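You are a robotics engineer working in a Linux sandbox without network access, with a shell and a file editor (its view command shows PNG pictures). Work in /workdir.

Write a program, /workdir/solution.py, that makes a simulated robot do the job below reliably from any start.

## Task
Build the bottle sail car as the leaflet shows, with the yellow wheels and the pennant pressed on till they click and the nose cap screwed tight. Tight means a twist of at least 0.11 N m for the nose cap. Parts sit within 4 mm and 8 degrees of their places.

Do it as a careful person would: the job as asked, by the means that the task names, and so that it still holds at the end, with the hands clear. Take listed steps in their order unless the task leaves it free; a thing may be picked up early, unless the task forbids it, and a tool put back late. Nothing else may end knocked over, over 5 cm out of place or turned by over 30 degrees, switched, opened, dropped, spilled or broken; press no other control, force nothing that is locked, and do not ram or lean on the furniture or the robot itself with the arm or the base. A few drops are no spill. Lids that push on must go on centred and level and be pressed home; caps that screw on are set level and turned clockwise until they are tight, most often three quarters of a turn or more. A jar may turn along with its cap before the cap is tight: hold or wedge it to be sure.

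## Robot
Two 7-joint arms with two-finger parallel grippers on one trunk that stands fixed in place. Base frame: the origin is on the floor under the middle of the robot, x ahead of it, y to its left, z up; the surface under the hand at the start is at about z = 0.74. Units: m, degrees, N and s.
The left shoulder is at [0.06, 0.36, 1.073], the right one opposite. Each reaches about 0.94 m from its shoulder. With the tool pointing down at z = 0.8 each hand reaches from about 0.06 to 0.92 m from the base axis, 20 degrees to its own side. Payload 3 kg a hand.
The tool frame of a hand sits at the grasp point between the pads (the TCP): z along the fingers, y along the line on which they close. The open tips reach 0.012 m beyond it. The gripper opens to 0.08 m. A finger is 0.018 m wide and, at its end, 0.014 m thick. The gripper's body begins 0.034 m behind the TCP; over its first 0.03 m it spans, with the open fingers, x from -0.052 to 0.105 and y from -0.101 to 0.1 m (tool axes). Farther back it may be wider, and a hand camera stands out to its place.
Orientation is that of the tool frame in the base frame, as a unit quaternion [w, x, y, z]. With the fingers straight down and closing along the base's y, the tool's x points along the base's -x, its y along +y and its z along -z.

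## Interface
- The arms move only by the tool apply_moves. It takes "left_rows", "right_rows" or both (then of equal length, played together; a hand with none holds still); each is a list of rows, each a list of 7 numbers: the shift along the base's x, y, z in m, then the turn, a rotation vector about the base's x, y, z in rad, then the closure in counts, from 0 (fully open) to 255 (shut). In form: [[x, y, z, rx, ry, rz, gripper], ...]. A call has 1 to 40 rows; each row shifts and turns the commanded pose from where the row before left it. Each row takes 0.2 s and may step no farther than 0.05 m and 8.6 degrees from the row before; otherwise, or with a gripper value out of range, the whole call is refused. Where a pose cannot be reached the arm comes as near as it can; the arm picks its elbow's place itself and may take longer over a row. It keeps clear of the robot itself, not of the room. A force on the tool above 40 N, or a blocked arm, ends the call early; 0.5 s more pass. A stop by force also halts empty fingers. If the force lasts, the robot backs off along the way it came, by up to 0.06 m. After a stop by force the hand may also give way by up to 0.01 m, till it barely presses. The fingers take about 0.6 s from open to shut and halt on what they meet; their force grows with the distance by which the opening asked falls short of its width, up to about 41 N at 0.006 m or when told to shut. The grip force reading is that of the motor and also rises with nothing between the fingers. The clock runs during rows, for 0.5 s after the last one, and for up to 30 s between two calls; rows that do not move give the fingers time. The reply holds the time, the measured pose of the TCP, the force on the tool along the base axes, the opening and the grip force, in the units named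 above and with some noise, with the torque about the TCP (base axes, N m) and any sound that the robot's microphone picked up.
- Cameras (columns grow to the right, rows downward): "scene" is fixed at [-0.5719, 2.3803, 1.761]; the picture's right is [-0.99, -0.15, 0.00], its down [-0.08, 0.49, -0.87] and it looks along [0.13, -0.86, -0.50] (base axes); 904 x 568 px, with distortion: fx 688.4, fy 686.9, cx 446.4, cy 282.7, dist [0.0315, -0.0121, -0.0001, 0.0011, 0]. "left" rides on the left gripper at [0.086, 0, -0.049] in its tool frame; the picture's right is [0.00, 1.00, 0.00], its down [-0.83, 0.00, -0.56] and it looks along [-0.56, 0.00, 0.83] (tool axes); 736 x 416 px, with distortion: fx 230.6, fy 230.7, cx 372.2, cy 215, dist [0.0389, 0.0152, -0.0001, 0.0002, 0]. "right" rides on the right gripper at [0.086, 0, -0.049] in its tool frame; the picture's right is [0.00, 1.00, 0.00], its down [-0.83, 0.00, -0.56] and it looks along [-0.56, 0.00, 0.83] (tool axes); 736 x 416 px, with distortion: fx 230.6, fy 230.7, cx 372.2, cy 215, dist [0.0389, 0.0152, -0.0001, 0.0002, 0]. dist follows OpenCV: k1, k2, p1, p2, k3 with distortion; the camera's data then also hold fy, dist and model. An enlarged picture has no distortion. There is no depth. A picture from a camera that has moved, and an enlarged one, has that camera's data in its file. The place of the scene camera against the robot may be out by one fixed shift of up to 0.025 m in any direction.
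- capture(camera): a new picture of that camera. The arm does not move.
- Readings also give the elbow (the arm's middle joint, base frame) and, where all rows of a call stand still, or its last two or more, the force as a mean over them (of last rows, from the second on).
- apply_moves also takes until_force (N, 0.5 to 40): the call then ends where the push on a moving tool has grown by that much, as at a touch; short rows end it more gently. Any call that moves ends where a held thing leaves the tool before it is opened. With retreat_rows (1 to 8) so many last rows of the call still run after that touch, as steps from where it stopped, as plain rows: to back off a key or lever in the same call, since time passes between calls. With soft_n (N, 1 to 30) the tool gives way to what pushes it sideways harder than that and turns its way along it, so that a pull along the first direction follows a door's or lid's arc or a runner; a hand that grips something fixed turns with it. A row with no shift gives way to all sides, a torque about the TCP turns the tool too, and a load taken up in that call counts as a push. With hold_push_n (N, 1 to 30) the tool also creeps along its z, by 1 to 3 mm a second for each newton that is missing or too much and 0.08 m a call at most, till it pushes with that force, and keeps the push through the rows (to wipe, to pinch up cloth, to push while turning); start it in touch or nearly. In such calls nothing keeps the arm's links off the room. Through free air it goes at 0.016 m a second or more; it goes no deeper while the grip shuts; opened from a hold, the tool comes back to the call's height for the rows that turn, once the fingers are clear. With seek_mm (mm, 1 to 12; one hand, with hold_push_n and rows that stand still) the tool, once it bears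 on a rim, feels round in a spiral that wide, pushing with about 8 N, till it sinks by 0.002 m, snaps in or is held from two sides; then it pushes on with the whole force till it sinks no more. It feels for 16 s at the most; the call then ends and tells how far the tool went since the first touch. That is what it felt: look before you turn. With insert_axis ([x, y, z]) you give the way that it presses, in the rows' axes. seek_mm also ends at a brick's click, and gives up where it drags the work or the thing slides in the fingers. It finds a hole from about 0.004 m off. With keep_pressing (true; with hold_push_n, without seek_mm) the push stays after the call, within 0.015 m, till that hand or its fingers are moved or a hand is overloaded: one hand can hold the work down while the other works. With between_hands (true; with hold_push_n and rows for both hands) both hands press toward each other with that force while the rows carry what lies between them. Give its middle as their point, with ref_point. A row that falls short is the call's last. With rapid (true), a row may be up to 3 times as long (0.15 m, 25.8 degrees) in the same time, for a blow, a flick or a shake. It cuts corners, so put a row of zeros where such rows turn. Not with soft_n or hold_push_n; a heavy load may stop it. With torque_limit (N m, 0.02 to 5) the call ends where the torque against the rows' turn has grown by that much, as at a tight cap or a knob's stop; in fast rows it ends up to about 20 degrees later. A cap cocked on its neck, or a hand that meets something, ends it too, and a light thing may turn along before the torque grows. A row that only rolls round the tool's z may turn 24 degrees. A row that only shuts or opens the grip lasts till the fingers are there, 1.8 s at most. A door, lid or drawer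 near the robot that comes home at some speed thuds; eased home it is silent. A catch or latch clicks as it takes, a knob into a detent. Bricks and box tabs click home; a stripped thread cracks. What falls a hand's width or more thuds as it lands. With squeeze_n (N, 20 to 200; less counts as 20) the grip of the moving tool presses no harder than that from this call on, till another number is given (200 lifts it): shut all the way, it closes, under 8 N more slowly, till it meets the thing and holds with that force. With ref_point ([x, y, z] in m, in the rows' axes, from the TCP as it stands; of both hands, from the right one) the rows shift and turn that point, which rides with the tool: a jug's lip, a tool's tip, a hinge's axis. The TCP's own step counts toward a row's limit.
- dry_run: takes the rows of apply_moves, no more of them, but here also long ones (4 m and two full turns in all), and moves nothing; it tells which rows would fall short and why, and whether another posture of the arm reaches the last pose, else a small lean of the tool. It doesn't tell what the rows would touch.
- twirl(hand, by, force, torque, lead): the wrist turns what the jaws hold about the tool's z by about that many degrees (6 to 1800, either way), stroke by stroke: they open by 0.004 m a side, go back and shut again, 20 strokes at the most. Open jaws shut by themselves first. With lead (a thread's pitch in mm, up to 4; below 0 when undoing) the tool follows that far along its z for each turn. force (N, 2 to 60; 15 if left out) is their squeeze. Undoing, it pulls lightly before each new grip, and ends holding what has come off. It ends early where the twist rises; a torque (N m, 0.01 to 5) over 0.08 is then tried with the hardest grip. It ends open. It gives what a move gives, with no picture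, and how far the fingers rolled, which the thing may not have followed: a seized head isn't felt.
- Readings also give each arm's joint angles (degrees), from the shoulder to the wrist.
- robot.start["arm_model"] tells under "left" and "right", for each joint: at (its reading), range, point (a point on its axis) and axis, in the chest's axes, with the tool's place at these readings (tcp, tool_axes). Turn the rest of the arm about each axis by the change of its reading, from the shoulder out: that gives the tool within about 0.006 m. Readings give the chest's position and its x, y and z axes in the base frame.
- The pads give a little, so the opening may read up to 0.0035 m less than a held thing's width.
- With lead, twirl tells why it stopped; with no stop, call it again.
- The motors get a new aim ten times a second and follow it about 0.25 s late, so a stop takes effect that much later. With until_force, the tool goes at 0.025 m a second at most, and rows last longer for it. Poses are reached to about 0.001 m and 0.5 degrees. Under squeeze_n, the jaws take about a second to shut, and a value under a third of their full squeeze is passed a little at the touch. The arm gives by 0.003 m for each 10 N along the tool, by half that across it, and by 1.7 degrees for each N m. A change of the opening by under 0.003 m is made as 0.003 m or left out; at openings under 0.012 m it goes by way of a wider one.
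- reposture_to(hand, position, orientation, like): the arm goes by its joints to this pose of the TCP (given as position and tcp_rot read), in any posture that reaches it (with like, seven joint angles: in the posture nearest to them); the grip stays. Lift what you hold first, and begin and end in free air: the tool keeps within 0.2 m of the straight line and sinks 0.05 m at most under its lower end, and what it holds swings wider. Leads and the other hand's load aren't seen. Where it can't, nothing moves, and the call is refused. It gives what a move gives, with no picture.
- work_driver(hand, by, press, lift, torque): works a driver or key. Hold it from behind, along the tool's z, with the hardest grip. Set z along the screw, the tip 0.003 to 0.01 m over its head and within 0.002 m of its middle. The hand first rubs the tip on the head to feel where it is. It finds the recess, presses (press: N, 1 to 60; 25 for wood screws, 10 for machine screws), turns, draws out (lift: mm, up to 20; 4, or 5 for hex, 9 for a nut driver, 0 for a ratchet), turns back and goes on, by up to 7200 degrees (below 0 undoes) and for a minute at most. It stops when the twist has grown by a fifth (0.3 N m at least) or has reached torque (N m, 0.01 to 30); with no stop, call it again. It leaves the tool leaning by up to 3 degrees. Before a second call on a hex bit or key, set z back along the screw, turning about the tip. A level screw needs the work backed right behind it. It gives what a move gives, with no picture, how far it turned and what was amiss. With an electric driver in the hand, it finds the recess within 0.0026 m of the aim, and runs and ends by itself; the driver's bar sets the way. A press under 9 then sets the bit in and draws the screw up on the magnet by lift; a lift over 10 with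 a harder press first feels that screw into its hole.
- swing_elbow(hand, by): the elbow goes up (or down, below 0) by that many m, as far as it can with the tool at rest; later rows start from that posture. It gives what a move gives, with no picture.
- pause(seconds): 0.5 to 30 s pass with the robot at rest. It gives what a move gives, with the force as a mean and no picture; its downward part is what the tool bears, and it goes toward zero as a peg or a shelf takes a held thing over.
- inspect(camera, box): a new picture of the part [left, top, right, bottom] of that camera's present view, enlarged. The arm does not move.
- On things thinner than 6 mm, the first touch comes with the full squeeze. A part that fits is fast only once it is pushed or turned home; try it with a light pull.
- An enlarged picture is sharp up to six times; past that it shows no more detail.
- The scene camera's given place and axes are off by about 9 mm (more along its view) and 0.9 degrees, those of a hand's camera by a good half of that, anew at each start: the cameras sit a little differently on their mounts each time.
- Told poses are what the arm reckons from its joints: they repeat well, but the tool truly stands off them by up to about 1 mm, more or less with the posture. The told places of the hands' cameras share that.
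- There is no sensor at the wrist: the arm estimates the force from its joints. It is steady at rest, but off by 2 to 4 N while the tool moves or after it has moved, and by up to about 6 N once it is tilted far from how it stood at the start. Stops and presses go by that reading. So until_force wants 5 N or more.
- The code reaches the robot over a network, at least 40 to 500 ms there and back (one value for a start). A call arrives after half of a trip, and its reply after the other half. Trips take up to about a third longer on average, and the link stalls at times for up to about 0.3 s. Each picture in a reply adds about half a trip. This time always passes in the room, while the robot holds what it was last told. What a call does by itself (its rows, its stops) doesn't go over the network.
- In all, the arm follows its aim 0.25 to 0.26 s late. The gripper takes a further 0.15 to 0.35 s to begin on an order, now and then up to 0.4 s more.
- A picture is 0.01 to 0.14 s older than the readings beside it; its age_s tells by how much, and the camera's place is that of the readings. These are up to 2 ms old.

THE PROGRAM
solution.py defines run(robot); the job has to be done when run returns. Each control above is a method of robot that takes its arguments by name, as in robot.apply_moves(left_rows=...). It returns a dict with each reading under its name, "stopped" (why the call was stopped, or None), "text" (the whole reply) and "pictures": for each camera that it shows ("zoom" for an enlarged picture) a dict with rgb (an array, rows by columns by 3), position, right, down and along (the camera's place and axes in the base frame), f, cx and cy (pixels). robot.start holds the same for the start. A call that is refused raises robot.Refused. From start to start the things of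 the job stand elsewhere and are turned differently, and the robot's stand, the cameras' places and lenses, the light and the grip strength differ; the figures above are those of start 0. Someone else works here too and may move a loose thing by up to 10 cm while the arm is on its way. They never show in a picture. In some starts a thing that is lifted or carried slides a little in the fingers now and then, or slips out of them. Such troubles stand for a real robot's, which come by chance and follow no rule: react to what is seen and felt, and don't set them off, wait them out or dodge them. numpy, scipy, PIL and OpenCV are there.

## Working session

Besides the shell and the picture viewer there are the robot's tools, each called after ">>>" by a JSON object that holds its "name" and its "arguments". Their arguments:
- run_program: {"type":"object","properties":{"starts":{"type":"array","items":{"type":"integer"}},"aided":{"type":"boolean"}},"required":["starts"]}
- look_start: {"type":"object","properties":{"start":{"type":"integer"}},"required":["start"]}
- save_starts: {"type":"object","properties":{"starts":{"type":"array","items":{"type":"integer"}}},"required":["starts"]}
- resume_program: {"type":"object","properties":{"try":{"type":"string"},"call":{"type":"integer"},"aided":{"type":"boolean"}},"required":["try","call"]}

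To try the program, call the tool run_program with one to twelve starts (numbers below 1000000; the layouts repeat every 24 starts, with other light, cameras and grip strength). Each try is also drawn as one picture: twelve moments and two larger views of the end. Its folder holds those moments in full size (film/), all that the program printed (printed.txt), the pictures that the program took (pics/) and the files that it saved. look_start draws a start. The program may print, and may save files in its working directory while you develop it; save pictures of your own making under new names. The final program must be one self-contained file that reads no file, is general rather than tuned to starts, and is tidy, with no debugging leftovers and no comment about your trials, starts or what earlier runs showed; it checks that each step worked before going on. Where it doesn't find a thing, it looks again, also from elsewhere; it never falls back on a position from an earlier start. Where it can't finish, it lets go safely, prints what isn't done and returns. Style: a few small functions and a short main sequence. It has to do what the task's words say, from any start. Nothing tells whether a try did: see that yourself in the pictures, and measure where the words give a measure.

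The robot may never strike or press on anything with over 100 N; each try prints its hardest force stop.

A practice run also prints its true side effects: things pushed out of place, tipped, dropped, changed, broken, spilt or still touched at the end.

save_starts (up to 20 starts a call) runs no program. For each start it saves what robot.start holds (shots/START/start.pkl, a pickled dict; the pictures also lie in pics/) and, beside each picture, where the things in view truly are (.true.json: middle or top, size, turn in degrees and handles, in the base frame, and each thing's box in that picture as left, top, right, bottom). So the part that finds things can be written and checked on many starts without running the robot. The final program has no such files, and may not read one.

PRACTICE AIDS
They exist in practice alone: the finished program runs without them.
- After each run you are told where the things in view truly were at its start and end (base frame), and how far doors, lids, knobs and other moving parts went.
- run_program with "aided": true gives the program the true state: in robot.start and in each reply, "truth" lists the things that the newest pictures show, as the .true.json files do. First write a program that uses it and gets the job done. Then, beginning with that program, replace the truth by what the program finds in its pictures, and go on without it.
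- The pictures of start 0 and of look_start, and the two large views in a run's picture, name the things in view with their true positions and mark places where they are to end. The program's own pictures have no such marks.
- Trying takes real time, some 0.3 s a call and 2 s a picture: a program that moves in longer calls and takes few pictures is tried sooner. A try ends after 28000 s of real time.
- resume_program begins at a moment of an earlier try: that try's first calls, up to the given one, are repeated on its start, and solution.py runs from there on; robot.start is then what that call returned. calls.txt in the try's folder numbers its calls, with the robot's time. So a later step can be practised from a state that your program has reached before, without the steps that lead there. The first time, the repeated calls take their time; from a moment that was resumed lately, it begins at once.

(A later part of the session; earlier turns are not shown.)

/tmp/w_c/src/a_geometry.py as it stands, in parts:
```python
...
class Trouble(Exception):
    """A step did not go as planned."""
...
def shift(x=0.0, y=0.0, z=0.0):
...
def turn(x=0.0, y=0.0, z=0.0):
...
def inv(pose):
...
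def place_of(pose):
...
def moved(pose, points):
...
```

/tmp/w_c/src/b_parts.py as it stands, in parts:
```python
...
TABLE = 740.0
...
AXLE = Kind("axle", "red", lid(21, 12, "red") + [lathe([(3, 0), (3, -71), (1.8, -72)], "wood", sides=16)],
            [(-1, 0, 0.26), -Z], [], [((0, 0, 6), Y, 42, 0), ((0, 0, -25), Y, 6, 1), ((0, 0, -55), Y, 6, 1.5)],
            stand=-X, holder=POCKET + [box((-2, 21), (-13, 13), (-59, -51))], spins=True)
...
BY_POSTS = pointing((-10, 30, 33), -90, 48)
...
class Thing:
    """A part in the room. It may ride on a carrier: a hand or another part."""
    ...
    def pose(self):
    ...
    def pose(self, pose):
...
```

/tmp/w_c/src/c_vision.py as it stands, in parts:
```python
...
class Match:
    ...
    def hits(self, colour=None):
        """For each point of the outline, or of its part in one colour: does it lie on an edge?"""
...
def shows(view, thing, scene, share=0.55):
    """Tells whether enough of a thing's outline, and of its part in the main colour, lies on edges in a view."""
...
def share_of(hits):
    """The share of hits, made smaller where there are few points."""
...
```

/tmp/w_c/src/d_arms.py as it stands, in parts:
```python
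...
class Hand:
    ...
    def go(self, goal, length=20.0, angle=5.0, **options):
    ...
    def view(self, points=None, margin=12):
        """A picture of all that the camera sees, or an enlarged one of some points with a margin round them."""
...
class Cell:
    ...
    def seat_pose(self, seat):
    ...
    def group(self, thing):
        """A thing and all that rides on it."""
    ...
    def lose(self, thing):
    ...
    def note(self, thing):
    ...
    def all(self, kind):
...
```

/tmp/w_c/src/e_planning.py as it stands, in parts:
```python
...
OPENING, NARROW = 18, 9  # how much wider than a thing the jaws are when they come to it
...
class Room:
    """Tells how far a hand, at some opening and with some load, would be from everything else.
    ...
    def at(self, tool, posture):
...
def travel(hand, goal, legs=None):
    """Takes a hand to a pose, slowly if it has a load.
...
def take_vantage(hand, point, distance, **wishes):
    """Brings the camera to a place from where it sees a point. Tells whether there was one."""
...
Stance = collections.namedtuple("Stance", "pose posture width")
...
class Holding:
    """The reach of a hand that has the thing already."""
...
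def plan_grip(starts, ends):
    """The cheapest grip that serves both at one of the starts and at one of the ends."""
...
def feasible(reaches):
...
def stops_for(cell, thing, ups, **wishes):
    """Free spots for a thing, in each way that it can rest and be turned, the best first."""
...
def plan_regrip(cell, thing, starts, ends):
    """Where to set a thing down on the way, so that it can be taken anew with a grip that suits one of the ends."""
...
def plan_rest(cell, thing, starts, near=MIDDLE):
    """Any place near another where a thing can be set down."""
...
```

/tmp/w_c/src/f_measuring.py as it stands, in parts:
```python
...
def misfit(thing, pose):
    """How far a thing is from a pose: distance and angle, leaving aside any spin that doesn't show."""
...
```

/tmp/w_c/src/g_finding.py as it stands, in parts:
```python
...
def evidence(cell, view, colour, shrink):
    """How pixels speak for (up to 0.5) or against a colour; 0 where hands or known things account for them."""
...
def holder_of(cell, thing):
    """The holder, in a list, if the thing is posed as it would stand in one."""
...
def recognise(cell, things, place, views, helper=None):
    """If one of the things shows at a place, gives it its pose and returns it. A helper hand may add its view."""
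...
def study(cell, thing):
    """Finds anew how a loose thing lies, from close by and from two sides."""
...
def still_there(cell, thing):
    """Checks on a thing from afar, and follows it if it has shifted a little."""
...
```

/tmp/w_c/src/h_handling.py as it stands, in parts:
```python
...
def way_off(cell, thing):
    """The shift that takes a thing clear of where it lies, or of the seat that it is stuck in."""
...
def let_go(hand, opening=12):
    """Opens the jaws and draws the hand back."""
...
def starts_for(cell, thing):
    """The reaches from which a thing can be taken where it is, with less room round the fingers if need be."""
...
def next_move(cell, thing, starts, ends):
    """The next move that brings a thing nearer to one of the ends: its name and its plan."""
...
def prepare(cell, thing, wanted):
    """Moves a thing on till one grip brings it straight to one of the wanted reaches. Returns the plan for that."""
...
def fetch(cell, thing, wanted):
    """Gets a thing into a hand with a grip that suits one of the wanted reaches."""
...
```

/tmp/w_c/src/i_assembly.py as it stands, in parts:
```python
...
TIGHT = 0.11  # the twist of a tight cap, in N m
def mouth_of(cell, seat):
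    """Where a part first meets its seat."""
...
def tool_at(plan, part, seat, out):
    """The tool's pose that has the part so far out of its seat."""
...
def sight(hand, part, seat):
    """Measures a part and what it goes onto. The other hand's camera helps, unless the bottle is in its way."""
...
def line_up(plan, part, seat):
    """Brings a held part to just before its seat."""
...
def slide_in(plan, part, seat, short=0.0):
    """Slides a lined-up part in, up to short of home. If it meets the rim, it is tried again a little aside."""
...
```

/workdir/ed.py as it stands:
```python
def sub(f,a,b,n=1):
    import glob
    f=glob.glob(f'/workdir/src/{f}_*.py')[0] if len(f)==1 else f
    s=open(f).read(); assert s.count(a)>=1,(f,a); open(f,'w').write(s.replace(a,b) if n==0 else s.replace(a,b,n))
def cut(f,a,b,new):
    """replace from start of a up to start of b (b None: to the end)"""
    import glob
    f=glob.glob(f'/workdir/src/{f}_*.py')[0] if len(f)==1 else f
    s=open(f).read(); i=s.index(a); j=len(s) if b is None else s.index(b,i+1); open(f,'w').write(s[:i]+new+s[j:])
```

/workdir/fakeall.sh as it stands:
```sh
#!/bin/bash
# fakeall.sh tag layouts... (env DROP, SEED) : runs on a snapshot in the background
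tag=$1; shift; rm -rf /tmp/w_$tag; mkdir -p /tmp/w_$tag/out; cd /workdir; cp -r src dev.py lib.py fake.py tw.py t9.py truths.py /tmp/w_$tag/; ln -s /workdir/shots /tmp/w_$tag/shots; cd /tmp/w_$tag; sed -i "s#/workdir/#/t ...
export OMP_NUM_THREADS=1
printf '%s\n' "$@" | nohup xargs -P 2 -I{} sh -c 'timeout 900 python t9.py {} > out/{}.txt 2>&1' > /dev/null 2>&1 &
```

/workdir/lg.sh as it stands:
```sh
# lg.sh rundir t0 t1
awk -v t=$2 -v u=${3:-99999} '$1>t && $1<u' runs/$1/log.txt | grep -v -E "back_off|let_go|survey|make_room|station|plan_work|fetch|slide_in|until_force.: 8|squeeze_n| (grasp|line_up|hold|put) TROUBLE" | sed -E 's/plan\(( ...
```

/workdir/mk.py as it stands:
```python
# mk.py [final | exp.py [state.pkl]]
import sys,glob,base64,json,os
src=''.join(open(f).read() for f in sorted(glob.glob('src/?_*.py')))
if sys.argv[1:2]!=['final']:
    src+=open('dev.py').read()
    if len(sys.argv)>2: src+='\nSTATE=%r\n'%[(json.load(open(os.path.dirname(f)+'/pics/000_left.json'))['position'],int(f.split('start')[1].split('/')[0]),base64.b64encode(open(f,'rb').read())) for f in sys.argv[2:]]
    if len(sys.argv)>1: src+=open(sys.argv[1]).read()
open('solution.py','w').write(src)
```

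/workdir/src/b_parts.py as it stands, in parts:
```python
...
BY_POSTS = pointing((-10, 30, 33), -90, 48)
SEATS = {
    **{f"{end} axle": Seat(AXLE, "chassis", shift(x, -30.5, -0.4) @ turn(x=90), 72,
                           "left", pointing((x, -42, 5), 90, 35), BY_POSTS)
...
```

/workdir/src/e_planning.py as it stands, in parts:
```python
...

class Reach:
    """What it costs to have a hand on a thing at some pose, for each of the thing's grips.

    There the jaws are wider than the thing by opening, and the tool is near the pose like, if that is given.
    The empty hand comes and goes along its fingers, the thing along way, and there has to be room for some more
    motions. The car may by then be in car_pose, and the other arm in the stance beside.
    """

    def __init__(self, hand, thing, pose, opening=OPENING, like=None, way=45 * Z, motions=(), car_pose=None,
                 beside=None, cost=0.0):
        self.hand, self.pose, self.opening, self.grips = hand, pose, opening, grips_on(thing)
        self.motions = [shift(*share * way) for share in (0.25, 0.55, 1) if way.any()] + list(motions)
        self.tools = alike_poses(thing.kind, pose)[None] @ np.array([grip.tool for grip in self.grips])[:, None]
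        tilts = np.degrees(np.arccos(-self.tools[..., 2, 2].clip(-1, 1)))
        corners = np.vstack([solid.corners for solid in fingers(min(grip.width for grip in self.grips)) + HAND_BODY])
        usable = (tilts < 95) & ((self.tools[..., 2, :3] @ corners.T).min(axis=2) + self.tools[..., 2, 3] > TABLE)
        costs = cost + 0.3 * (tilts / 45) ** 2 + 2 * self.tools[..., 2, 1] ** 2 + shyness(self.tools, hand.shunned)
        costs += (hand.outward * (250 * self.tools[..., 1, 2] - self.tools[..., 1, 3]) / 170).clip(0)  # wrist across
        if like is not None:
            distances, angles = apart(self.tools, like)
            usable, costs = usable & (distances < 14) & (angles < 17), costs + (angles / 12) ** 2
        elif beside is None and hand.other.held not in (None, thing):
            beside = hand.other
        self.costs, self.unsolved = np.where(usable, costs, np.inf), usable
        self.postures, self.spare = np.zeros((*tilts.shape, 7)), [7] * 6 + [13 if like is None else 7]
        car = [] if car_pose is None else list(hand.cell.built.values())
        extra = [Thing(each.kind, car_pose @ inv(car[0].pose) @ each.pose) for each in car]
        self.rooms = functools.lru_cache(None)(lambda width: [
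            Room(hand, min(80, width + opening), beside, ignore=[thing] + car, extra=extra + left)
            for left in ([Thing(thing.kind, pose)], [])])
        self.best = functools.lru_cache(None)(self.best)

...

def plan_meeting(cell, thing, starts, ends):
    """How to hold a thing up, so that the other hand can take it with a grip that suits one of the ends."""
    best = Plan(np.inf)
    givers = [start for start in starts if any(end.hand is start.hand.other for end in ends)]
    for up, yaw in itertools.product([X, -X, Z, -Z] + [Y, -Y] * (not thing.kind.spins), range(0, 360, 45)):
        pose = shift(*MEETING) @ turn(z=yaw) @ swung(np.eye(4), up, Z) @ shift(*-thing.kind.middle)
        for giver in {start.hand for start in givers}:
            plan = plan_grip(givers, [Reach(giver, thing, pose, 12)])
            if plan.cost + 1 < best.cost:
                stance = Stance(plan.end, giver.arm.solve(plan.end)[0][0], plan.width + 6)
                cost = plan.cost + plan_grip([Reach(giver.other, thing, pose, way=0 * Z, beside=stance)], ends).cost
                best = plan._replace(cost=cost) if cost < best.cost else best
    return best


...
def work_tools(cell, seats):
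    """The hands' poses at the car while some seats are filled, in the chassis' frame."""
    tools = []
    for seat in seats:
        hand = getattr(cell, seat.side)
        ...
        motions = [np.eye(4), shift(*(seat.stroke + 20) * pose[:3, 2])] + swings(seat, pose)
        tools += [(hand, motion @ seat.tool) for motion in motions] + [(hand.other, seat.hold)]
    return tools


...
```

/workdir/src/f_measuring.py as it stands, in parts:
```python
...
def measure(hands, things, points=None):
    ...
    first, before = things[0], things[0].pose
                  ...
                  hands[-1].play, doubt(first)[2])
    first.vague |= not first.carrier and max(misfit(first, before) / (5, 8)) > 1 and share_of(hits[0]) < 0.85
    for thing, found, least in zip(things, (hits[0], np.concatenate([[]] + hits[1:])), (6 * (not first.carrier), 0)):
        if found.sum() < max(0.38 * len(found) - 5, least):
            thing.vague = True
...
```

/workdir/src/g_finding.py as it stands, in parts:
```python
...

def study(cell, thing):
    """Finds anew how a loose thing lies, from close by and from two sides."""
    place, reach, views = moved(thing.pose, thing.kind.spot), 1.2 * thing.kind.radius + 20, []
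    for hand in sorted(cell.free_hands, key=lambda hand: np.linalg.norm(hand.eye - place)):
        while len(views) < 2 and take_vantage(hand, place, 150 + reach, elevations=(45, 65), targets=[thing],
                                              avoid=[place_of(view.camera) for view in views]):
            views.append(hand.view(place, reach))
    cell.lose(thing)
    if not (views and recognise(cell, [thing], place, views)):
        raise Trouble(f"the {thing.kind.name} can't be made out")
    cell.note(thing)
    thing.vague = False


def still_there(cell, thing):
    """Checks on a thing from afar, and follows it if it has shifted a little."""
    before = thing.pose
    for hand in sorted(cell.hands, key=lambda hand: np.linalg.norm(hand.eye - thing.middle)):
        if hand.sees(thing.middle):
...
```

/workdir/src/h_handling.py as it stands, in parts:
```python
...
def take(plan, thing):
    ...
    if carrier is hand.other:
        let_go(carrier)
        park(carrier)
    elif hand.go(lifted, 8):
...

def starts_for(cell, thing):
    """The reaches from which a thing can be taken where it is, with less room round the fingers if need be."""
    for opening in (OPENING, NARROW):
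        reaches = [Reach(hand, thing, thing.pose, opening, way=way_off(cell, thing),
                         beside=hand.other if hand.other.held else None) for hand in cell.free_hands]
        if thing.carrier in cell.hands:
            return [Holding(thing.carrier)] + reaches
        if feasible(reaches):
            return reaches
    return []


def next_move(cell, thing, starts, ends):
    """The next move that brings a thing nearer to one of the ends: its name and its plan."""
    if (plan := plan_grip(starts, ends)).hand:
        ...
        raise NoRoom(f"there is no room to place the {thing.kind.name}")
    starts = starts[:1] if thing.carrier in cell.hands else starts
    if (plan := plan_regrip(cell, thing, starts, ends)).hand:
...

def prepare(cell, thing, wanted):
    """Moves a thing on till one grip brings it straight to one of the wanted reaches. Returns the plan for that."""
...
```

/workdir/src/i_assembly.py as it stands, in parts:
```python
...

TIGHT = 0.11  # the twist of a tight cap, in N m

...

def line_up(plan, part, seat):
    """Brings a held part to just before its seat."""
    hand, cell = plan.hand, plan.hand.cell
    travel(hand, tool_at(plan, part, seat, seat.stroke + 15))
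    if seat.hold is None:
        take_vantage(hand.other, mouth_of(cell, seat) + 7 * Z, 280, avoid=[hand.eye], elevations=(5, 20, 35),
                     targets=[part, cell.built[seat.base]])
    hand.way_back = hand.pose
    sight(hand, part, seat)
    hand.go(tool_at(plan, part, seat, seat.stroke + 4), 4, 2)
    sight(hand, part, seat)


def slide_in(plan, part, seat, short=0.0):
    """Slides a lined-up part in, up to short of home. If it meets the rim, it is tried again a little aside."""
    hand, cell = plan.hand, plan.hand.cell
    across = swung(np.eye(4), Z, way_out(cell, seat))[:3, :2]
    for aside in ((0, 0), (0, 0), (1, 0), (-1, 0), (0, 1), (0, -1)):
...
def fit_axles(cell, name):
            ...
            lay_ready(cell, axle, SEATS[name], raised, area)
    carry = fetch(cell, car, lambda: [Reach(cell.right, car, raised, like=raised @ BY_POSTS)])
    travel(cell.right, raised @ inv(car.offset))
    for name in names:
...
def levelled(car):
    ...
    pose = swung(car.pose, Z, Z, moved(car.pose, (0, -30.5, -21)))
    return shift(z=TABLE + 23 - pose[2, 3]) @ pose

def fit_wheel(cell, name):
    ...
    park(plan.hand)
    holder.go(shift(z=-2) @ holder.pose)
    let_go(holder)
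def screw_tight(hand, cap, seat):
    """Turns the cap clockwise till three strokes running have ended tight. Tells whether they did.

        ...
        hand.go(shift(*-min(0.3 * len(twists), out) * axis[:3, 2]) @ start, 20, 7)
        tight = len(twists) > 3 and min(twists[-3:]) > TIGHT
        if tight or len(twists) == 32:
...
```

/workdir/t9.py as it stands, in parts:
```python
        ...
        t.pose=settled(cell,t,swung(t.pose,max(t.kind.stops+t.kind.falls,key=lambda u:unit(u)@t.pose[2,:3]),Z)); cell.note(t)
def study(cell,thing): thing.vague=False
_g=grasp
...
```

```bash
cd /workdir && for f in $(grep -l " stroke " runs/*/log.txt); do echo $f | cut -d/ -f2; grep " stroke " $f | awk '{printf "%s%s ", $4, ($5!=""?"*":"")}'; echo; grep "cap ends\|cap stands" $f | cut -c1-150; done; grep -h -A12 "stroke 15" runs/031_start159/log.txt | cut -c1-200 | head -20
```

```text
028_start125
total* total* total* total* total* total* total* total* total* total* total* total* total* total* total* total* total* total* 
 156.8 cap stands (np.float64(5.8845575637446), np.float64(0.30681570679325426))
028_start126
total* total* total* total* total* 
 124.3 cap stands (np.float64(6.198642426165777), np.float64(0.2914160342244356))
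031_start158
0.02 0.04 0.01 0.02 0.06 -0.01 0.20 0.02 -0.09 0.18 0.05 -0.00 0.05 -0.06 0.04 0.40* 0.40* 0.40* 
 926.6 cap stands (np.float64(4.294386527106936), np.float64(0.886994690930428))
1044.0 cap ends (np.float64(-0.7227381030671611), np.float64(0.22748029834547007)) [  0.2   0.1 114.6   0.5  -1.   -0. ]
031_start159
-0.06 -0.01 0.01 -0.03 -0.05 0.13 -0.09 0.16 0.05 0.02 0.12 0.11 0.12 0.13 0.16 
1692.8 cap stands (np.float64(3.9590412390283047), np.float64(1.1818630157952315))
1818.5 cap ends (np.float64(-0.6857319116404414), np.float64(0.17970795199717252)) [  0.    0.2 114.6  -0.1  -1.3  -0. ]
1816.2 stroke 15 0.16 
1818.5   fit#140 (1.4s) cap 1.00/166 d=[-1.1  0.1 -1.5 -1.6  0.8  0.8] bottle 0.65/193 d=[ 1.   1.2 -0.5 -0.4  0.4  0.9] chassis 0.87/39 d=[ 0.2  2.5 -0.1  0.3  0.3  1.5]
1818.5 cap ends (np.float64(-0.6857319116404414), np.float64(0.17970795199717252)) [  0.    0.2 114.6  -0.1  -1.3  -0. ]
1818.5 let_go left 10
1824.2 let_go right
1828.0 SAVED fin t=1828.00
1828.0 survey 
1842.1 fetch  fin 
1842.1 grasp plan(right c=0.00 w=3 at [ 642. -263.  787.] z[-0. -0. -1.] x[-0.2 -1.   0. ] -> [635. -17. 808.] z[ 0.  0. -1.] x[-0.2 -1.  -0. ]) fin
1856.2   fit#141 (0.3s) fin 0.95/92 d=[ 0.5  1.2 -0.1 -0.2 -1.5  0.8]
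1860.8      r 6 {'until_force': 8} [ 641.9 -261.8  786.5] w21.2 F [-0.8  0.3  1.1] M [-0.21, -0.15, -0.07]  
1862.5      r 1 {'squeeze_n': 200} [ 641.9 -261.8  786.7] w2.5 F [-0.7  0.4  1.2] M [-0.21, -0.14, -0.06]  
1864.7   fit#142 (0.4s) fin 0.92/95 d=[-0.2 -0.   0.4  1.3  0.1 -0. ]
```

```bash
cd /workdir && cat > /tmp/p1.py <<'EOF'
from ed import *
# line-up from a little above
cut('i','def line_up(','def slide_in(','''def line_up(plan, part, seat):
    """Brings a held part to just before its seat. A seat near the table is come to from a little above."""
    hand, cell = plan.hand, plan.hand.cell
    travel(hand, shift(z=12 * bool(seat.side)) @ tool_at(plan, part, seat, seat.stroke + 15))
    if seat.hold is None:
        take_vantage(hand.other, mouth_of(cell, seat) + 7 * Z, 280, avoid=[hand.eye], elevations=(5, 20, 35),
                     targets=[part, cell.built[seat.base]])
    sight(hand, part, seat)
    home, near, far = (tool_at(plan, part, seat, out) for out in (0, seat.stroke + 4, seat.stroke + 15))
    if min(Room(hand, hand.width, hand.other).at(tool, hand.posture) for tool in (home, near)) < -4:
        raise Trouble(f"the {part.kind.name} has slid too far in the fingers")
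    hand.way_back = far
    hand.go(near, 4, 2)
    sight(hand, part, seat)


''')
sub('i','return shift(z=TABLE + 23 - pose[2, 3]) @ pose','return shift(z=TABLE + 24 - pose[2, 3]) @ pose')
sub('i','holder.go(shift(z=-2) @ holder.pose)','holder.go(shift(z=TABLE + 21 - cell.seat_pose(seat)[2, 3]) @ holder.pose)')
# cap
sub('i','TIGHT = 0.11  # the twist of a tight cap, in N m','TIGHT = 0.2  # a twist, in N m, that is safely above that of a tight cap')
sub('i','till three strokes running have ended tight. Tells whether they did.','till the last five strokes have on average ended tight. Tells whether they did.')
sub('i','tight = len(twists) > 3 and min(twists[-3:]) > TIGHT','tight = sum(twists[-5:]) / 5 > TIGHT')
# tipped car
sub('b','SEATS = {\n','TIPPED = shift(0, -30.5, -21) @ turn(x=-14) @ shift(0, 30.5, 21)  # how the car rests on its red wheels alone\nSEATS = {\n')
sub('e','''[(hand.other, seat.hold)]
''','''[(hand.other, seat.hold)]
        tools += [(hand.other, TIPPED @ seat.hold)] * (seat.kind is AXLE)
''')
sub('i','''    carry = fetch(cell, car, lambda: [Reach(cell.right, car, raised, like=raised @ BY_POSTS)])
''','''    down = [place @ TIPPED @ inv(raised)]
    carry = fetch(cell, car, lambda: [Reach(cell.right, car, raised, like=raised @ BY_POSTS, motions=down)])
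''')
# riders move along
cut('e','        car = [] if car_pose is None','        self.best = functools','''        group, car = hand.cell.group(thing), [] if car_pose is None else list(hand.cell.built.values())
        self.rooms = functools.lru_cache(None)(lambda width: [
            Room(hand, min(80, width + opening), beside, ignore=group + car, extra=posed(car, car_pose) + there)
            for there in (posed(group, pose), [])])
''')
sub('e','class Reach:','''def posed(group, pose):
    """Copies of some things, moved together so that the first one is in a pose."""
    return [Thing(thing.kind, pose @ inv(group[0].pose) @ thing.pose) for thing in group]


class Reach:''')
# handy stops
sub('e','def plan_meeting(','''def handy_stops(cell, thing, ends):
    """The reaches at a few places from where a thing can be taken straight to one of the ends."""
    stops = ([Reach(hand, thing, pose) for hand in cell.hands] for _, pose in stops_for(cell, thing, thing.kind.stops)[:90])
    return sum(itertools.islice((there for there in stops if plan_grip(there, ends).hand), 3), [])


def plan_meeting(''')
cut('h','    starts = starts[:1] if thing.carrier in cell.hands else starts','def prepare(','''    firsts, spare = starts[:1] if thing.carrier in cell.hands else starts, len(cell.free_hands) > (not thing.carrier in cell.hands)
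    if (plan := plan_regrip(cell, thing, firsts, ends)).hand:
        return "set down", plan
    if spare and (plan := plan_meeting(cell, thing, firsts, ends)).hand:
        return "hold up", plan
    stops = handy_stops(cell, thing, ends)
    if (plan := plan_grip(starts, stops)).hand:
        return "set down", plan
    if spare and (plan := plan_meeting(cell, thing, firsts, stops)).hand:
        return "hold up", plan
    return "set down", plan_rest(cell, thing, firsts)


''')
sub('h','''    firsts, spare = starts[:1] if thing.carrier in cell.hands else starts, len(cell.free_hands) > (not thing.carrier in cell.hands)
''','''    firsts = starts[:1] if thing.carrier in cell.hands else starts
    spare = all(hand.held in (None, thing) for hand in cell.hands)
''')
# study
cut('g','def study(','def still_there(','''def study(cell, thing):
    """Finds anew how a loose thing lies, from close by and from two sides."""
    before, place, reach, views = thing.pose, moved(thing.pose, thing.kind.spot), 1.2 * thing.kind.radius + 20, []
    for hand in sorted(cell.free_hands, key=lambda hand: np.linalg.norm(hand.eye - place)):
        while len(views) < 2 and take_vantage(hand, place, 150 + reach, elevations=(45, 65), targets=[thing],
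                                              avoid=[place_of(view.camera) for view in views]):
            views.append(hand.view(place, reach))
    cell.lose(thing)
    views.sort(key=lambda view: -evidence(cell, view, thing.kind.colour, 4).clip(0).sum())
    if not (views and recognise(cell, [thing], place, views)):
        thing.pose = before
        if not any(shows(view, thing, cell.things) for view in views):
            raise Trouble(f"the {thing.kind.name} can't be made out")
    cell.note(thing)
    thing.vague = False


''')
sub('f','''    first.vague |= not first.carrier and max(misfit(first, before) / (5, 8)) > 1 and share_of(hits[0]) < 0.85
''','''    if not first.carrier and not holder_of(hands[0].cell, first):
        first.vague |= max(misfit(first, before) / (5, 8)) > 1 and share_of(hits[0]) < 0.85
''')
EOF
python /tmp/p1.py && cp /tmp/p1.py old/ 2>/dev/null; PYTHONPATH=. python /tmp/p1.py 2>&1 | tail -1; grep -n "def handy_stops\|def posed\|TIPPED" src/*.py
```

```text
AssertionError: ('/workdir/src/i_assembly.py', 'return shift(z=TABLE + 23 - pose[2, 3]) @ pose')
src/b_parts.py:113:TIPPED = shift(0, -30.5, -21) @ turn(x=-14) @ shift(0, 30.5, 21)  # how the car rests on its red wheels alone
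src/e_planning.py:247:def posed(group, pose):
src/e_planning.py:408:def handy_stops(cell, thing, ends):
src/e_planning.py:478:        tools += [(hand.other, TIPPED @ seat.hold)] * (seat.kind is AXLE)
src/i_assembly.py:143:    down = [place @ TIPPED @ inv(raised)]
```

```bash
cd /workdir && export OMP_NUM_THREADS=1; (DROP=0.4 SEED=1 timeout 560 python t9.py 16 > /tmp/o16.txt 2>&1 &) ; timeout 560 python t9.py 21 2>&1 | cut -c1-220; python trec.py 031_start158 117 | cut -c1-200; cut -c1-220 /tmp/o16.txt
```

```text
== layout 21
The sail car is built.
   built 10 sim 837 s, calls 316, cpu 159 s swings 3
117 old  None 1.4s 
    new None 1.9s
== layout 16
    - DROP chassis ([651.0, 169.0, 770.0], [0.0, 1.0, 0.0])
slipped; backing off
    - DROP chassis ([668.0, 151.0, 761.0], [0.0, 0.0, 1.0])
slipped; backing off
    - DROP yellow wheel ([722.0, 464.0, 770.0], [-1.0, 0.0, 0.0])
```

```bash
cd /workdir && export OMP_NUM_THREADS=1; sed -i 's/^    t=time.time(); r=recognise(cell,\[Thing(KINDS\[k\],np.eye(4)) for k in d\[.cand.\]\],d\[.place.\],V\[:own\],cell.hands\[0\])/    V[:own]=sorted(V[:own],key=lambda v:-evidence(cell,v,KINDS[d["cand"][0]].colour,4).clip(0).sum())\n&/' trec.py; python trec.py 031_start158 117 122 | cut -c1-200; sleep 100; cut -c1-220 /tmp/o16.txt
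```

```text
117 old  None 1.4s 
    new ('sail', [785.0, -158.0, 791.0], [-0.05, -0.01, 1.0], [0.0, -0.0, 1.0], '') 2.7s
    STAT 158 117 sail [785.0, -158.0, 791.0] 0.93/0.75 0.56/0.50 
122 old  None 1.7s 
    new ('sail', [785.0, -158.0, 791.0], [-0.05, -0.01, 1.0], [0.0, -0.0, 1.0], '') 4.3s
    STAT 158 122 sail [785.0, -158.0, 791.0] 0.97/0.75 0.51/0.49 
== layout 16
    - DROP chassis ([651.0, 169.0, 770.0], [0.0, 1.0, 0.0])
slipped; backing off
    - DROP chassis ([668.0, 151.0, 761.0], [0.0, 0.0, 1.0])
slipped; backing off
    - DROP yellow wheel ([722.0, 464.0, 770.0], [-1.0, 0.0, 0.0])
slipped; backing off
    - DROP yellow wheel ([585.0, -2.0, 746.0], [0.0, 0.0, -1.0])
slipped; backing off
    - DROP yellow wheel ([607.0, 26.0, 746.0], [0.0, 0.0, -1.0])
slipped; backing off
    - plan_meeting  yellow wheel
   CLASH left otherhand/1[ 3. 26.  7.][ -9. -20.  12.] -5 yellow wheel/1 -0 |all -5 -4.5 t=515 in ['take', 'take', 'let_go', 'set_jaws']
    - DROP yellow wheel ([669.0, 27.0, 761.0], [-1.0, 0.0, 0.0])
```

```bash
cd /workdir && export OMP_NUM_THREADS=1; cat > /tmp/p2.py <<'EOF'
from ed import *
cut('h','def starts_for(','def next_move(','''def starts_for(cell, thing):
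    """The reaches from which a thing can be taken where it is, with less room round the fingers if need be."""
    busy = next((Stance(hand.pose, hand.posture, hand.width + 7) for hand in cell.hands if hand.held), None)
    for opening in (OPENING, NARROW):
        reaches = [Reach(hand, thing, thing.pose, opening, way=way_off(cell, thing), beside=busy)
                   for hand in cell.free_hands]
        if thing.carrier in cell.hands:
            return [Holding(thing.carrier)] + reaches
        if feasible(reaches):
            return reaches
    return []


''')
sub('h','        let_go(carrier)\n','        let_go(carrier, 7)\n')
EOF
PYTHONPATH=. python /tmp/p2.py; sleep 45; tail -n +12 /tmp/o16.txt | cut -c1-220; python mk.py; sed -i 's/timeout 900/timeout 1500/' fakeall.sh; DROP=0.35 SEED=2 ./fakeall.sh d 0 1 2 3 4 5 6 7 8 9 10 11 12 13 14 15 17 19
```

```text
    - plan_meeting  yellow wheel
   CLASH left otherhand/1[ 3. 26.  7.][ -9. -20.  12.] -5 yellow wheel/1 -0 |all -5 -4.5 t=515 in ['take', 'take', 'let_go', 'set_jaws']
    - DROP yellow wheel ([669.0, 27.0, 761.0], [-1.0, 0.0, 0.0])
slipped; backing off
    - plan_meeting  yellow wheel
    - plan_meeting  yellow wheel
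```

>>> {"name": "run_program", "arguments": {"starts": [160,161,162]}}

```text
start 160: the program ran to its end; ended at 2001 s after 799 calls; force stops 0; side effects: none; picture: runs/032_start160/film.png
truly, at the start (base frame, m): car chassis middle [0.615, 0.144, 0.762], turned -94.0 degrees; wheel axle middle [0.581, 0.509, 0.77], turned -97.0 degrees; wheel axle middle [0.572, 0.435, 0.77], turned -97.0 degrees; body bottle middle [0.5, 0.125, 0.802], turned 61.0 degrees; sail mast middle [0.747, -0.237, 0.836], turned -62.0 degrees; striped sail middle [0.678, -0.139, 0.794], turned -62.0 degrees; tail fin middle [0.621, -0.278, 0.774], turned -62.0 degrees; cap wheel middle [0.703, 0.495, 0.77], turned -97.0 degrees; cap wheel middle [0.694, 0.42, 0.77], turned -97.0 degrees; nose cap middle [0.904, 0.426, 0.746], turned -99.0 degrees; mast pennant middle [0.619, -0.351, 0.751], turned -5.0 degrees; sail car second parts board middle [0.643, -0.201, 0.757], turned -62.0 degrees; sail car first parts board middle [0.624, 0.428, 0.756], turned -97.0 degrees
truly, at the end (base frame, m): car chassis middle [0.66, 0.138, 0.776], turned -102.0 degrees; wheel axle middle [0.672, 0.203, 0.761], turned -102.0 degrees; wheel axle middle [0.644, 0.074, 0.761], turned -102.0 degrees; body bottle middle [0.666, 0.165, 0.793], turned -13.0 degrees; sail mast middle [0.65, 0.088, 0.859], turned -113.0 degrees; striped sail middle [0.645, 0.058, 0.884], turned -100.0 degrees; tail fin middle [0.641, 0.049, 0.796], turned -102.0 degrees; cap wheel middle [0.709, 0.195, 0.761], turned -102.0 degrees; cap wheel middle [0.681, 0.066, 0.761], turned -102.0 degrees; nose cap middle [0.679, 0.222, 0.793], turned -13.0 degrees; mast pennant middle [0.619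, -0.351, 0.751], turned -6.0 degrees; sail car second parts board middle [0.644, -0.201, 0.757], turned -63.0 degrees; sail car first parts board middle [0.624, 0.429, 0.756], turned -97.0 degrees
the left hand did not arrive: there is no clear way; backing off
the left hand did not arrive: there is no clear way; backing off
DEV CAP; not done: ['pennant']

start 161: the program ran to its end; ended at 2005 s after 789 calls; force stops 0; side effects: none; picture: runs/032_start161/film.png
truly, at the start (base frame, m): car chassis middle [0.68, 0.071, 0.762], turned -120.0 degrees; wheel axle middle [0.585, 0.423, 0.77], turned -77.0 degrees; wheel axle middle [0.602, 0.35, 0.77], turned -77.0 degrees; body bottle middle [0.789, -0.071, 0.802], turned 178.0 degrees; sail mast middle [0.761, -0.345, 0.837], turned -82.0 degrees; striped sail middle [0.731, -0.23, 0.794], turned -82.0 degrees; tail fin middle [0.631, -0.342, 0.774], turned -82.0 degrees; cap wheel middle [0.705, 0.452, 0.77], turned -77.0 degrees; cap wheel middle [0.721, 0.379, 0.77], turned -77.0 degrees; nose cap middle [0.469, 0.342, 0.746], turned 31.0 degrees; mast pennant middle [0.487, 0.112, 0.745], turned 131.0 degrees; sail car second parts board middle [0.677, -0.277, 0.757], turned -82.0 degrees; sail car first parts board middle [0.654, 0.362, 0.756], turned -77.0 degrees
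truly, at the end (base frame, m): car chassis middle [0.677, 0.054, 0.776], turned -102.0 degrees; wheel axle middle [0.661, -0.01, 0.761], turned -103.0 degrees; wheel axle middle [0.69, 0.119, 0.761], turned -102.0 degrees; body bottle middle [0.684, 0.082, 0.792], turned -10.0 degrees; sail mast middle [0.667, 0.005, 0.859], turned 162.0 degrees; striped sail middle [0.665, -0.026, 0.885], turned -94.0 degrees; tail fin middle [0.658, -0.035, 0.796], turned -103.0 degrees; cap wheel middle [0.727, 0.111, 0.761], turned -102.0 degrees; cap wheel middle [0.698, -0.018, 0.761], turned -103.0 degrees; nose cap middle [0.697, 0.139, 0.791], turned -13.0 degrees; mast pennant middle [0.487, 0.112, 0.745], turned 131.0 degrees; leaflet middle [0.961, 0.051, 0.873], turned -83.0 degrees; sail car second parts board middle [0.677, -0.277, 0.757], turned -82.0 degrees; pink kit box right side middle [0.831, 0.032, 0.561], turned to 0.0 degrees (shut 90.0, open 0.0); sail car first parts board middle [0.653, 0.363, 0.756], turned -77.0 degrees; pink kit box right back ear middle [0.831, -0.067, 0.561], turned to 0.0 degrees (shut 90.0, open 0.0)
truly, parts that move: pink kit box right side turns from 90 (shut) to 0 (open) degrees: 0 at the start, 0 to 0 on the way, 0 at the end; pink kit box right front ear turns from 90 (shut) to 0 (open) degrees: -0 at the start, -0 to -0 on the way, -0 at the end; pink kit box right back ear turns from 90 (shut) to 0 (open) degrees: 0 at the start, 0 to 0 on the way, 0 at the end; pink kit box right lid wing turns from 90 (shut) to 0 (open) degrees: 0 at the start, 0 to 0 on the way, 0 at the end
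the chassis is not where it was; backing off
DEV CAP; not done: ['pennant']

start 162: the program ran to its end; ended at 1775 s after 837 calls; force stops 0; side effects: none; picture: runs/032_start162/film.png
truly, at the start (base frame, m): car chassis middle [0.733, 0.088, 0.762], turned -75.0 degrees; wheel axle middle [0.714, 0.433, 0.77], turned -84.0 degrees; wheel axle middle [0.722, 0.358, 0.77], turned -84.0 degrees; body bottle middle [0.793, 0.289, 0.811], turned -74.0 degrees; sail mast middle [0.846, -0.34, 0.836], turned -77.0 degrees; striped sail middle [0.805, -0.228, 0.794], turned -77.0 degrees; tail fin middle [0.714, -0.348, 0.774], turned -77.0 degrees; cap wheel middle [0.836, 0.448, 0.77], turned -84.0 degrees; cap wheel middle [0.844, 0.374, 0.77], turned -84.0 degrees; nose cap middle [0.612, -0.003, 0.746], turned 9.0 degrees; mast pennant middle [0.813, -0.064, 0.745], turned 130.0 degrees; sail car second parts board middle [0.755, -0.279, 0.757], turned -77.0 degrees
truly, at the end (base frame, m): car chassis middle [0.719, 0.06, 0.776], turned -90.0 degrees; wheel axle middle [0.718, -0.006, 0.761], turned -90.0 degrees; wheel axle middle [0.718, 0.126, 0.761], turned -90.0 degrees; body bottle middle [0.679, 0.585, 0.802], turned -2.0 degrees; sail mast middle [0.846, -0.34, 0.836], turned -77.0 degrees; striped sail middle [0.805, -0.228, 0.794], turned -77.0 degrees; tail fin middle [0.714, -0.348, 0.774], turned -77.0 degrees; cap wheel middle [0.756, 0.127, 0.761], turned -90.0 degrees; cap wheel middle [0.756, -0.006, 0.761], turned 90.0 degrees; nose cap middle [0.62, -0.496, 0.746], turned -38.0 degrees; mast pennant middle [0.813, -0.064, 0.745], turned 130.0 degrees
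truly, parts that move: pink kit box right side turns from 90 (shut) to 0 (open) degrees: 0 at the start, 0 to 0 on the way, 0 at the end; pink kit box right front ear turns from 90 (shut) to 0 (open) degrees: -0 at the start, -0 to -0 on the way, -0 at the end; pink kit box right back ear turns from 90 (shut) to 0 (open) degrees: 0 at the start, 0 to 0 on the way, 0 at the end; pink kit box right lid wing turns from 90 (shut) to 0 (open) degrees: 0 at the start, 0 to 0 on the way, 0 at the end
something slipped out of the left hand; backing off
the bottle is not where it was; backing off
the bottle is not where it was
the bottle is not where it was; backing off
the bottle is not where it was
the bottle is not where it was; backing off
the bottle is not where it was
the bottle is not where it was; backing off
the bottle is not where it was
the bottle is not where it was; backing off
the bottle is not where it was
the bottle is not where it was; backing off
the bottle is not where it was
the bottle is not where it was; backing off
the bottle is not where it was
the bottle is not where it was; backing off
the bottle is not where it was
the bottle is not where it was; backing off
the bottle is not where it was
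the bottle is not where it was; backing off
Not done: bottle, cap, fin, mast, sail, pennant, the last check
```

```bash
cd /workdir; for s in 160 161 162; do echo == $s; grep -E "SAVED|[0-9] TROUBLE|SLIP|nudge |plan_meeting|plan_regrip [a-z ]*\[|study|GONE|LODGED" runs/032_start$s/log.txt | cut -c1-70 | awk '{printf "%s | ", $0} END {print ""}' | sed 's/  */ /g; s/SAVED //g; s/ t=[0-9.]*//g' | cut -c1-1500; done; grep -h -v "slipped\|- DROP" /tmp/w_d/out/*.txt | cut -c1-200 | head -70
```

```text
== 160
 365.7 front_axle | 420.6 plan_regrip chassis [ ] [] | 504.9 plan_regrip axle [] [] | 550.8 TROUBLE the left hand did not arrive: there is no clear way | 588.0 front_axle | 606.8 study chassis | 737.5 TROUBLE the left hand did not arrive: there is no clear way | 743.5 rear_axle | 758.0 GONE chassis | 758.0 study chassis | 915.1 rear_wheel | 923.9 plan_regrip yellow wheel [ ] [] | 1095.0 front_wheel | 1101.9 plan_regrip yellow wheel [ ] [] | 1267.6 bottle | 1391.1 cap | 1650.8 fin | 1729.3 mast | 1815.0 sail | 1910.1 pennant | 1921.4 study pennant | 1962.8 plan_regrip pennant [ ] [ ] | 
== 161
 296.8 TROUBLE the chassis is not where it was | 700.3 front_axle | 758.0 plan_regrip chassis [ ] [] | 987.5 rear_wheel | 996.3 plan_regrip yellow wheel [ ] [] | 1185.6 front_wheel | 1192.7 plan_regrip yellow wheel [ ] [] | 1371.0 bottle | 1491.9 cap | 1744.4 fin | 1821.2 mast | 1912.0 sail | 
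== 162
 342.4 front_axle | 432.4 plan_regrip chassis [ ] [] | 647.7 rear_wheel | 655.8 plan_regrip yellow wheel [ ] [] | 694.5 SLIP/REFUSED 03, 0.0001, 1.073] | chest axes: [[1.0, 0.0001, 0. | 694.5 TROUBLE something slipped out of the left hand | 697.5 rear_wheel | 703.2 study yellow wheel | 764.0 plan_regrip yellow wheel [ ] [] | 764.0 plan_meeting yellow wheel [ ] [] | 797.5 study yellow wheel | 811.4 plan_regrip yellow wheel [ ] [] | 811.4 plan_meeting yellow wheel [ ] [] | 955.1 front_wheel | 961.6 plan_regrip yellow wheel [ ] [] | 1112.0 bottle | 1174.9 TROUBLE the bottle is not where it was | 1187.6 bottle | 1193.2 study bottle | 1236.9 TROUBLE the bottle is not where it was | 1249.2 bottle | 1254.8 study bottle | 1298.3 TROUBLE the bottle is not where it was | 1310.6 bottle | 1316.0 study bottle | 1357.5 TROUBLE the bottle is not where it was | 1370.0 bottle | 1406.8 study bottle | 1451.5 TROUBLE the bottle is not where it was | 1463.8 bottle | 1469.5 study bottle | 1508.0 TROUBLE the bottle is not where it was | 1519.1 bottle | 1524.7 study bottle | 1561.8 TROUBLE the bottle is not where it was | 1572.9 bottle | 1578.5 study bottle | 1614.5 TROUBLE the bottle is not where it was | 1625.4 bottle | 1659.6 study bottle | 1699.8 TROUBLE the bottle is not where it was | 1710.8 bottle | 1716.4 study bottle | 1758.0 TROUBLE the bottle is not where it was | 
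== layout 0
    - plan_meeting  yellow wheel
    - plan_meeting  yellow wheel
    - plan_meeting  yellow wheel
   CLASH left floor -3 parts board/1 1 |all -3 -3.5 t=549 in ['take', 'take', 'grasp', 'grasp']
   CLASH left cap floor -5.0 t=552 in ['fetch', 'prepare', 'take', 'take']
The sail car is built.
   built 10 sim 1015 s, calls 388, cpu 635 s swings 4
== layout 1
    - lower right
   CLASH right armthing -5 floor 2 |all -5 -5.3 t=972 in ['take', 'take', 'grasp', 'grasp']
   CLASH right armthing -5 floor 2 |all -5 -5.3 t=973 in ['grasp', 'grasp', 'pinch', 'set_jaws']
The sail car is built.
   built 10 sim 1091 s, calls 408, cpu 533 s swings 4
== layout 10
    - lower right
    - lower right
    - lower right
    - plan_meeting  yellow wheel
    - plan_meeting  yellow wheel
    - plan_meeting  yellow wheel
    - plan_meeting  yellow wheel
    - plan_meeting  yellow wheel
    - plan_meeting  yellow wheel
    - plan_meeting  yellow wheel
   CLASH right otherhand/6[107.   8. -48.][110.  -8. -43.] -3 chassis/0 2 |all -3 -3.3 t=903 in ['<genexpr>', 'fit_wheel', 'press_on']
   CLASH right otherhand/6[107.   8. -48.][110.  -8. -43.] -3 yellow wheel/0 -1 |all -3 -3.3 t=904 in ['press_on', 'leave', 'let_go', 'set_jaws']
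   CLASH left cap floor -5.0 t=1007 in ['fetch', 'prepare', 'take', 'take']
    - plan_meeting  cap
   CLASH right otherhand/1[-4. 18.  7.][-9. 16. 12.] -2 cap/0 -1 |all -2 -2.4 t=1087 in ['take', 'take', 'let_go', 'set_jaws']
    - plan_meeting  fin
   CLASH right floor -2 parts board/1 2 |all -2 -2.0 t=1211 in ['take', 'take', 'grasp', 'grasp']
   CLASH right floor -2 parts board/1 2 |all -2 -2.0 t=1212 in ['grasp', 'grasp', 'pinch', 'set_jaws']
    - nudge  fin
    - nudge TROUBLE the fin can't be reached
the fin can't be reached; backing off
    - nudge  fin
    - nudge TROUBLE the fin can't be reached
the fin can't be reached; backing off
    - nudge  fin
    - nudge TROUBLE the fin can't be reached
the fin can't be reached; backing off
    - nudge  fin
    - nudge TROUBLE the fin can't be reached
the fin can't be reached; backing off
    - nudge  fin
    - nudge TROUBLE the fin can't be reached
the fin can't be reached; backing off
    - nudge  fin
    - nudge TROUBLE the fin can't be reached
the fin can't be reached; backing off
    - nudge  fin
    - nudge TROUBLE the fin can't be reached
the fin can't be reached; backing off
    - nudge  fin
    - nudge TROUBLE the fin can't be reached
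the fin can't be reached; backing off
Not done: fin, mast, sail, pennant, the last check
   built 6 sim 1406 s, calls 548, cpu 649 s swings 5
== layout 11
    - lower right
    - lower right
    - plan_meeting  yellow wheel
    - plan_meeting  yellow wheel
    - plan_meeting  yellow wheel
   CLASH right otherhand/6[107.   8. -48.][110.  -8. -43.] -3 chassis/0 2 |all -3 -3.3 t=658 in ['<genexpr>', 'fit_wheel', 'press_on']
   CLASH right otherhand/6[107.   8. -48.][110.  -8. -43.] -3 yellow wheel/1 -1 |all -3 -3.3 t=659 in ['press_on', 'leave', 'let_go', 'set_jaws']
The sail car is built.
   built 10 sim 1153 s, calls 441, cpu 393 s swings 4
== layout 12
```

```bash
cd /workdir && pkill -f xargs; pkill -f t9.py; ./lg.sh 032_start162 1110 1300 | grep -v "^ *[0-9.]* l \|^ *[0-9.]* r " | head -40; for s in 160 161 162; do ls runs/032_start$s/pics/*.png | sed 's/.*_//' | sort | uniq -c | tr '\n' ' '; awk '{print $2}' runs/032_start$s/calls.txt | sort | uniq -c | sort -rn | head -5 | tr '\n' ' '; echo; done; head -5 runs/032_start160/calls.txt
```

```text
1112.0 SAVED bottle t=1112.00
1118.5 -> [pose[660. 60. 761.] h-105 []]
1118.5 grasp plan(left w56 [714. 64. 788.] z[ 0. 0. -1.]) chassis
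1132.1 fit#100 chassis 0.94/107 d=[ 3. 2. 0.1 -0.2 0.1 -0.9]
1139.7 fit#101 chassis 0.97/114 d=[-0.5 -0.3 -0.2 0.1 0. -0.4]
1139.7 put plan(left w56 [714. 64. 788.] z[ 0. 0. -1.]) chassis
1146.2 fit#102 chassis 0.99/112 d=[ 0.5 -1.1 0.6 -0.1 0.1 0. ]
1152.7 fit#103 chassis 0.98/104 d=[ 0.2 0.7 -0.8 0.4 0.1 -0. ]
1152.7 grasp plan(left w44 [651. 579. 788.] z[-0.5 0.8 -0.3]) bottle
1163.1 swing from [ 22. 60. -34.1 75.6 -29.1 89.2 -53.2] [674.2 543.5 884.5]
1164.4 SWING {'hand': 'left', 'by': 0.0163908503889877} [ 14.2 56.6 -22.3 75. -38.2 92.8 -48.8] sag 6 [673.5 544.3 884.4] t: 1164.4 | left_position: [0.6735, 0.5443, 0.88
1166.5 fit#104 bottle 0.62/72 d=[-0.4 1.8 0.9 0.1 0.1 2.1]
1174.9 fit#105 bottle 0.00/28 d=[ 0.8 1.1 0.1 0.2 -0. -0.3]
1174.9 TROUBLE the bottle is not where it was
1174.9 recover 
1174.9 set_aside left
1174.9 fit#106 bottle 0.00/28 d=[ 0. -0. -0.1 -0.1 0.1 -0. ]
1174.9 lower left
1187.6 SAVED bottle t=1187.60
1193.2 -> [pose[661. 60. 761.] h-105 []]
1193.2 study bottle
1211.6 recognise#107 orange [680. 586. 788.] -> ('bottle', [681.0, 584.0, 801.0], [0.0, -0.0, 1.0], 0, '') 5.3s
1211.6 grasp plan(left w44 [682. 581. 787.] z[-0.2 0.9 -0.3]) bottle
1228.5 fit#108 bottle 0.71/72 d=[-0.5 0.6 1.3 -0.2 0.1 -2.8]
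1236.9 fit#109 bottle 0.00/28 d=[ 0.5 0.5 -0. 0.3 0.1 -0.1]
1236.9 TROUBLE the bottle is not where it was
1236.9 recover 
1236.9 set_aside left
1236.9 fit#110 bottle 0.00/28 d=[ 0.1 -0. -0.1 -0. -0. 0. ]
1236.9 lower left
1249.2 SAVED bottle t=1249.20
1254.8 -> [pose[661. 60. 761.] h-105 []]
1254.8 study bottle
1274.5 recognise#111 orange [680. 585. 788.] -> ('bottle', [680.0, 584.0, 802.0], [0.0, -0.0, 1.0], 2, '') 4.5s
1274.5 grasp plan(left w44 [681. 581. 788.] z[-0.3 0.9 -0.3]) bottle
1290.1 fit#112 bottle 0.71/72 d=[-0.4 0.6 1.4 -0.1 0.1 -0.5]
1298.3 fit#113 bottle 0.00/30 d=[ 0.5 0. -0.2 -0. -0. -0.2]
1298.3 TROUBLE the bottle is not where it was
1298.3 recover 
1298.3 set_aside left
      1 left.png       1 right.png       1 scene.png     270 zoom.png       1 994.9       1 993.5       1 992.2       1 99.7       1 986.8 
      1 left.png       1 right.png       1 scene.png     291 zoom.png       1 999.2       1 998.1       1 996.8       1 996.3       1 99.3 
      1 left.png       1 right.png       1 scene.png     311 zoom.png       1 993.0       1 990.6       1 990.4       1 988.5       1 986.5 
1 0.6 s dry_run
2 4.5 s apply_moves
3 4.9 s inspect
4 5.9 s dry_run
5 9.9 s apply_moves
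```

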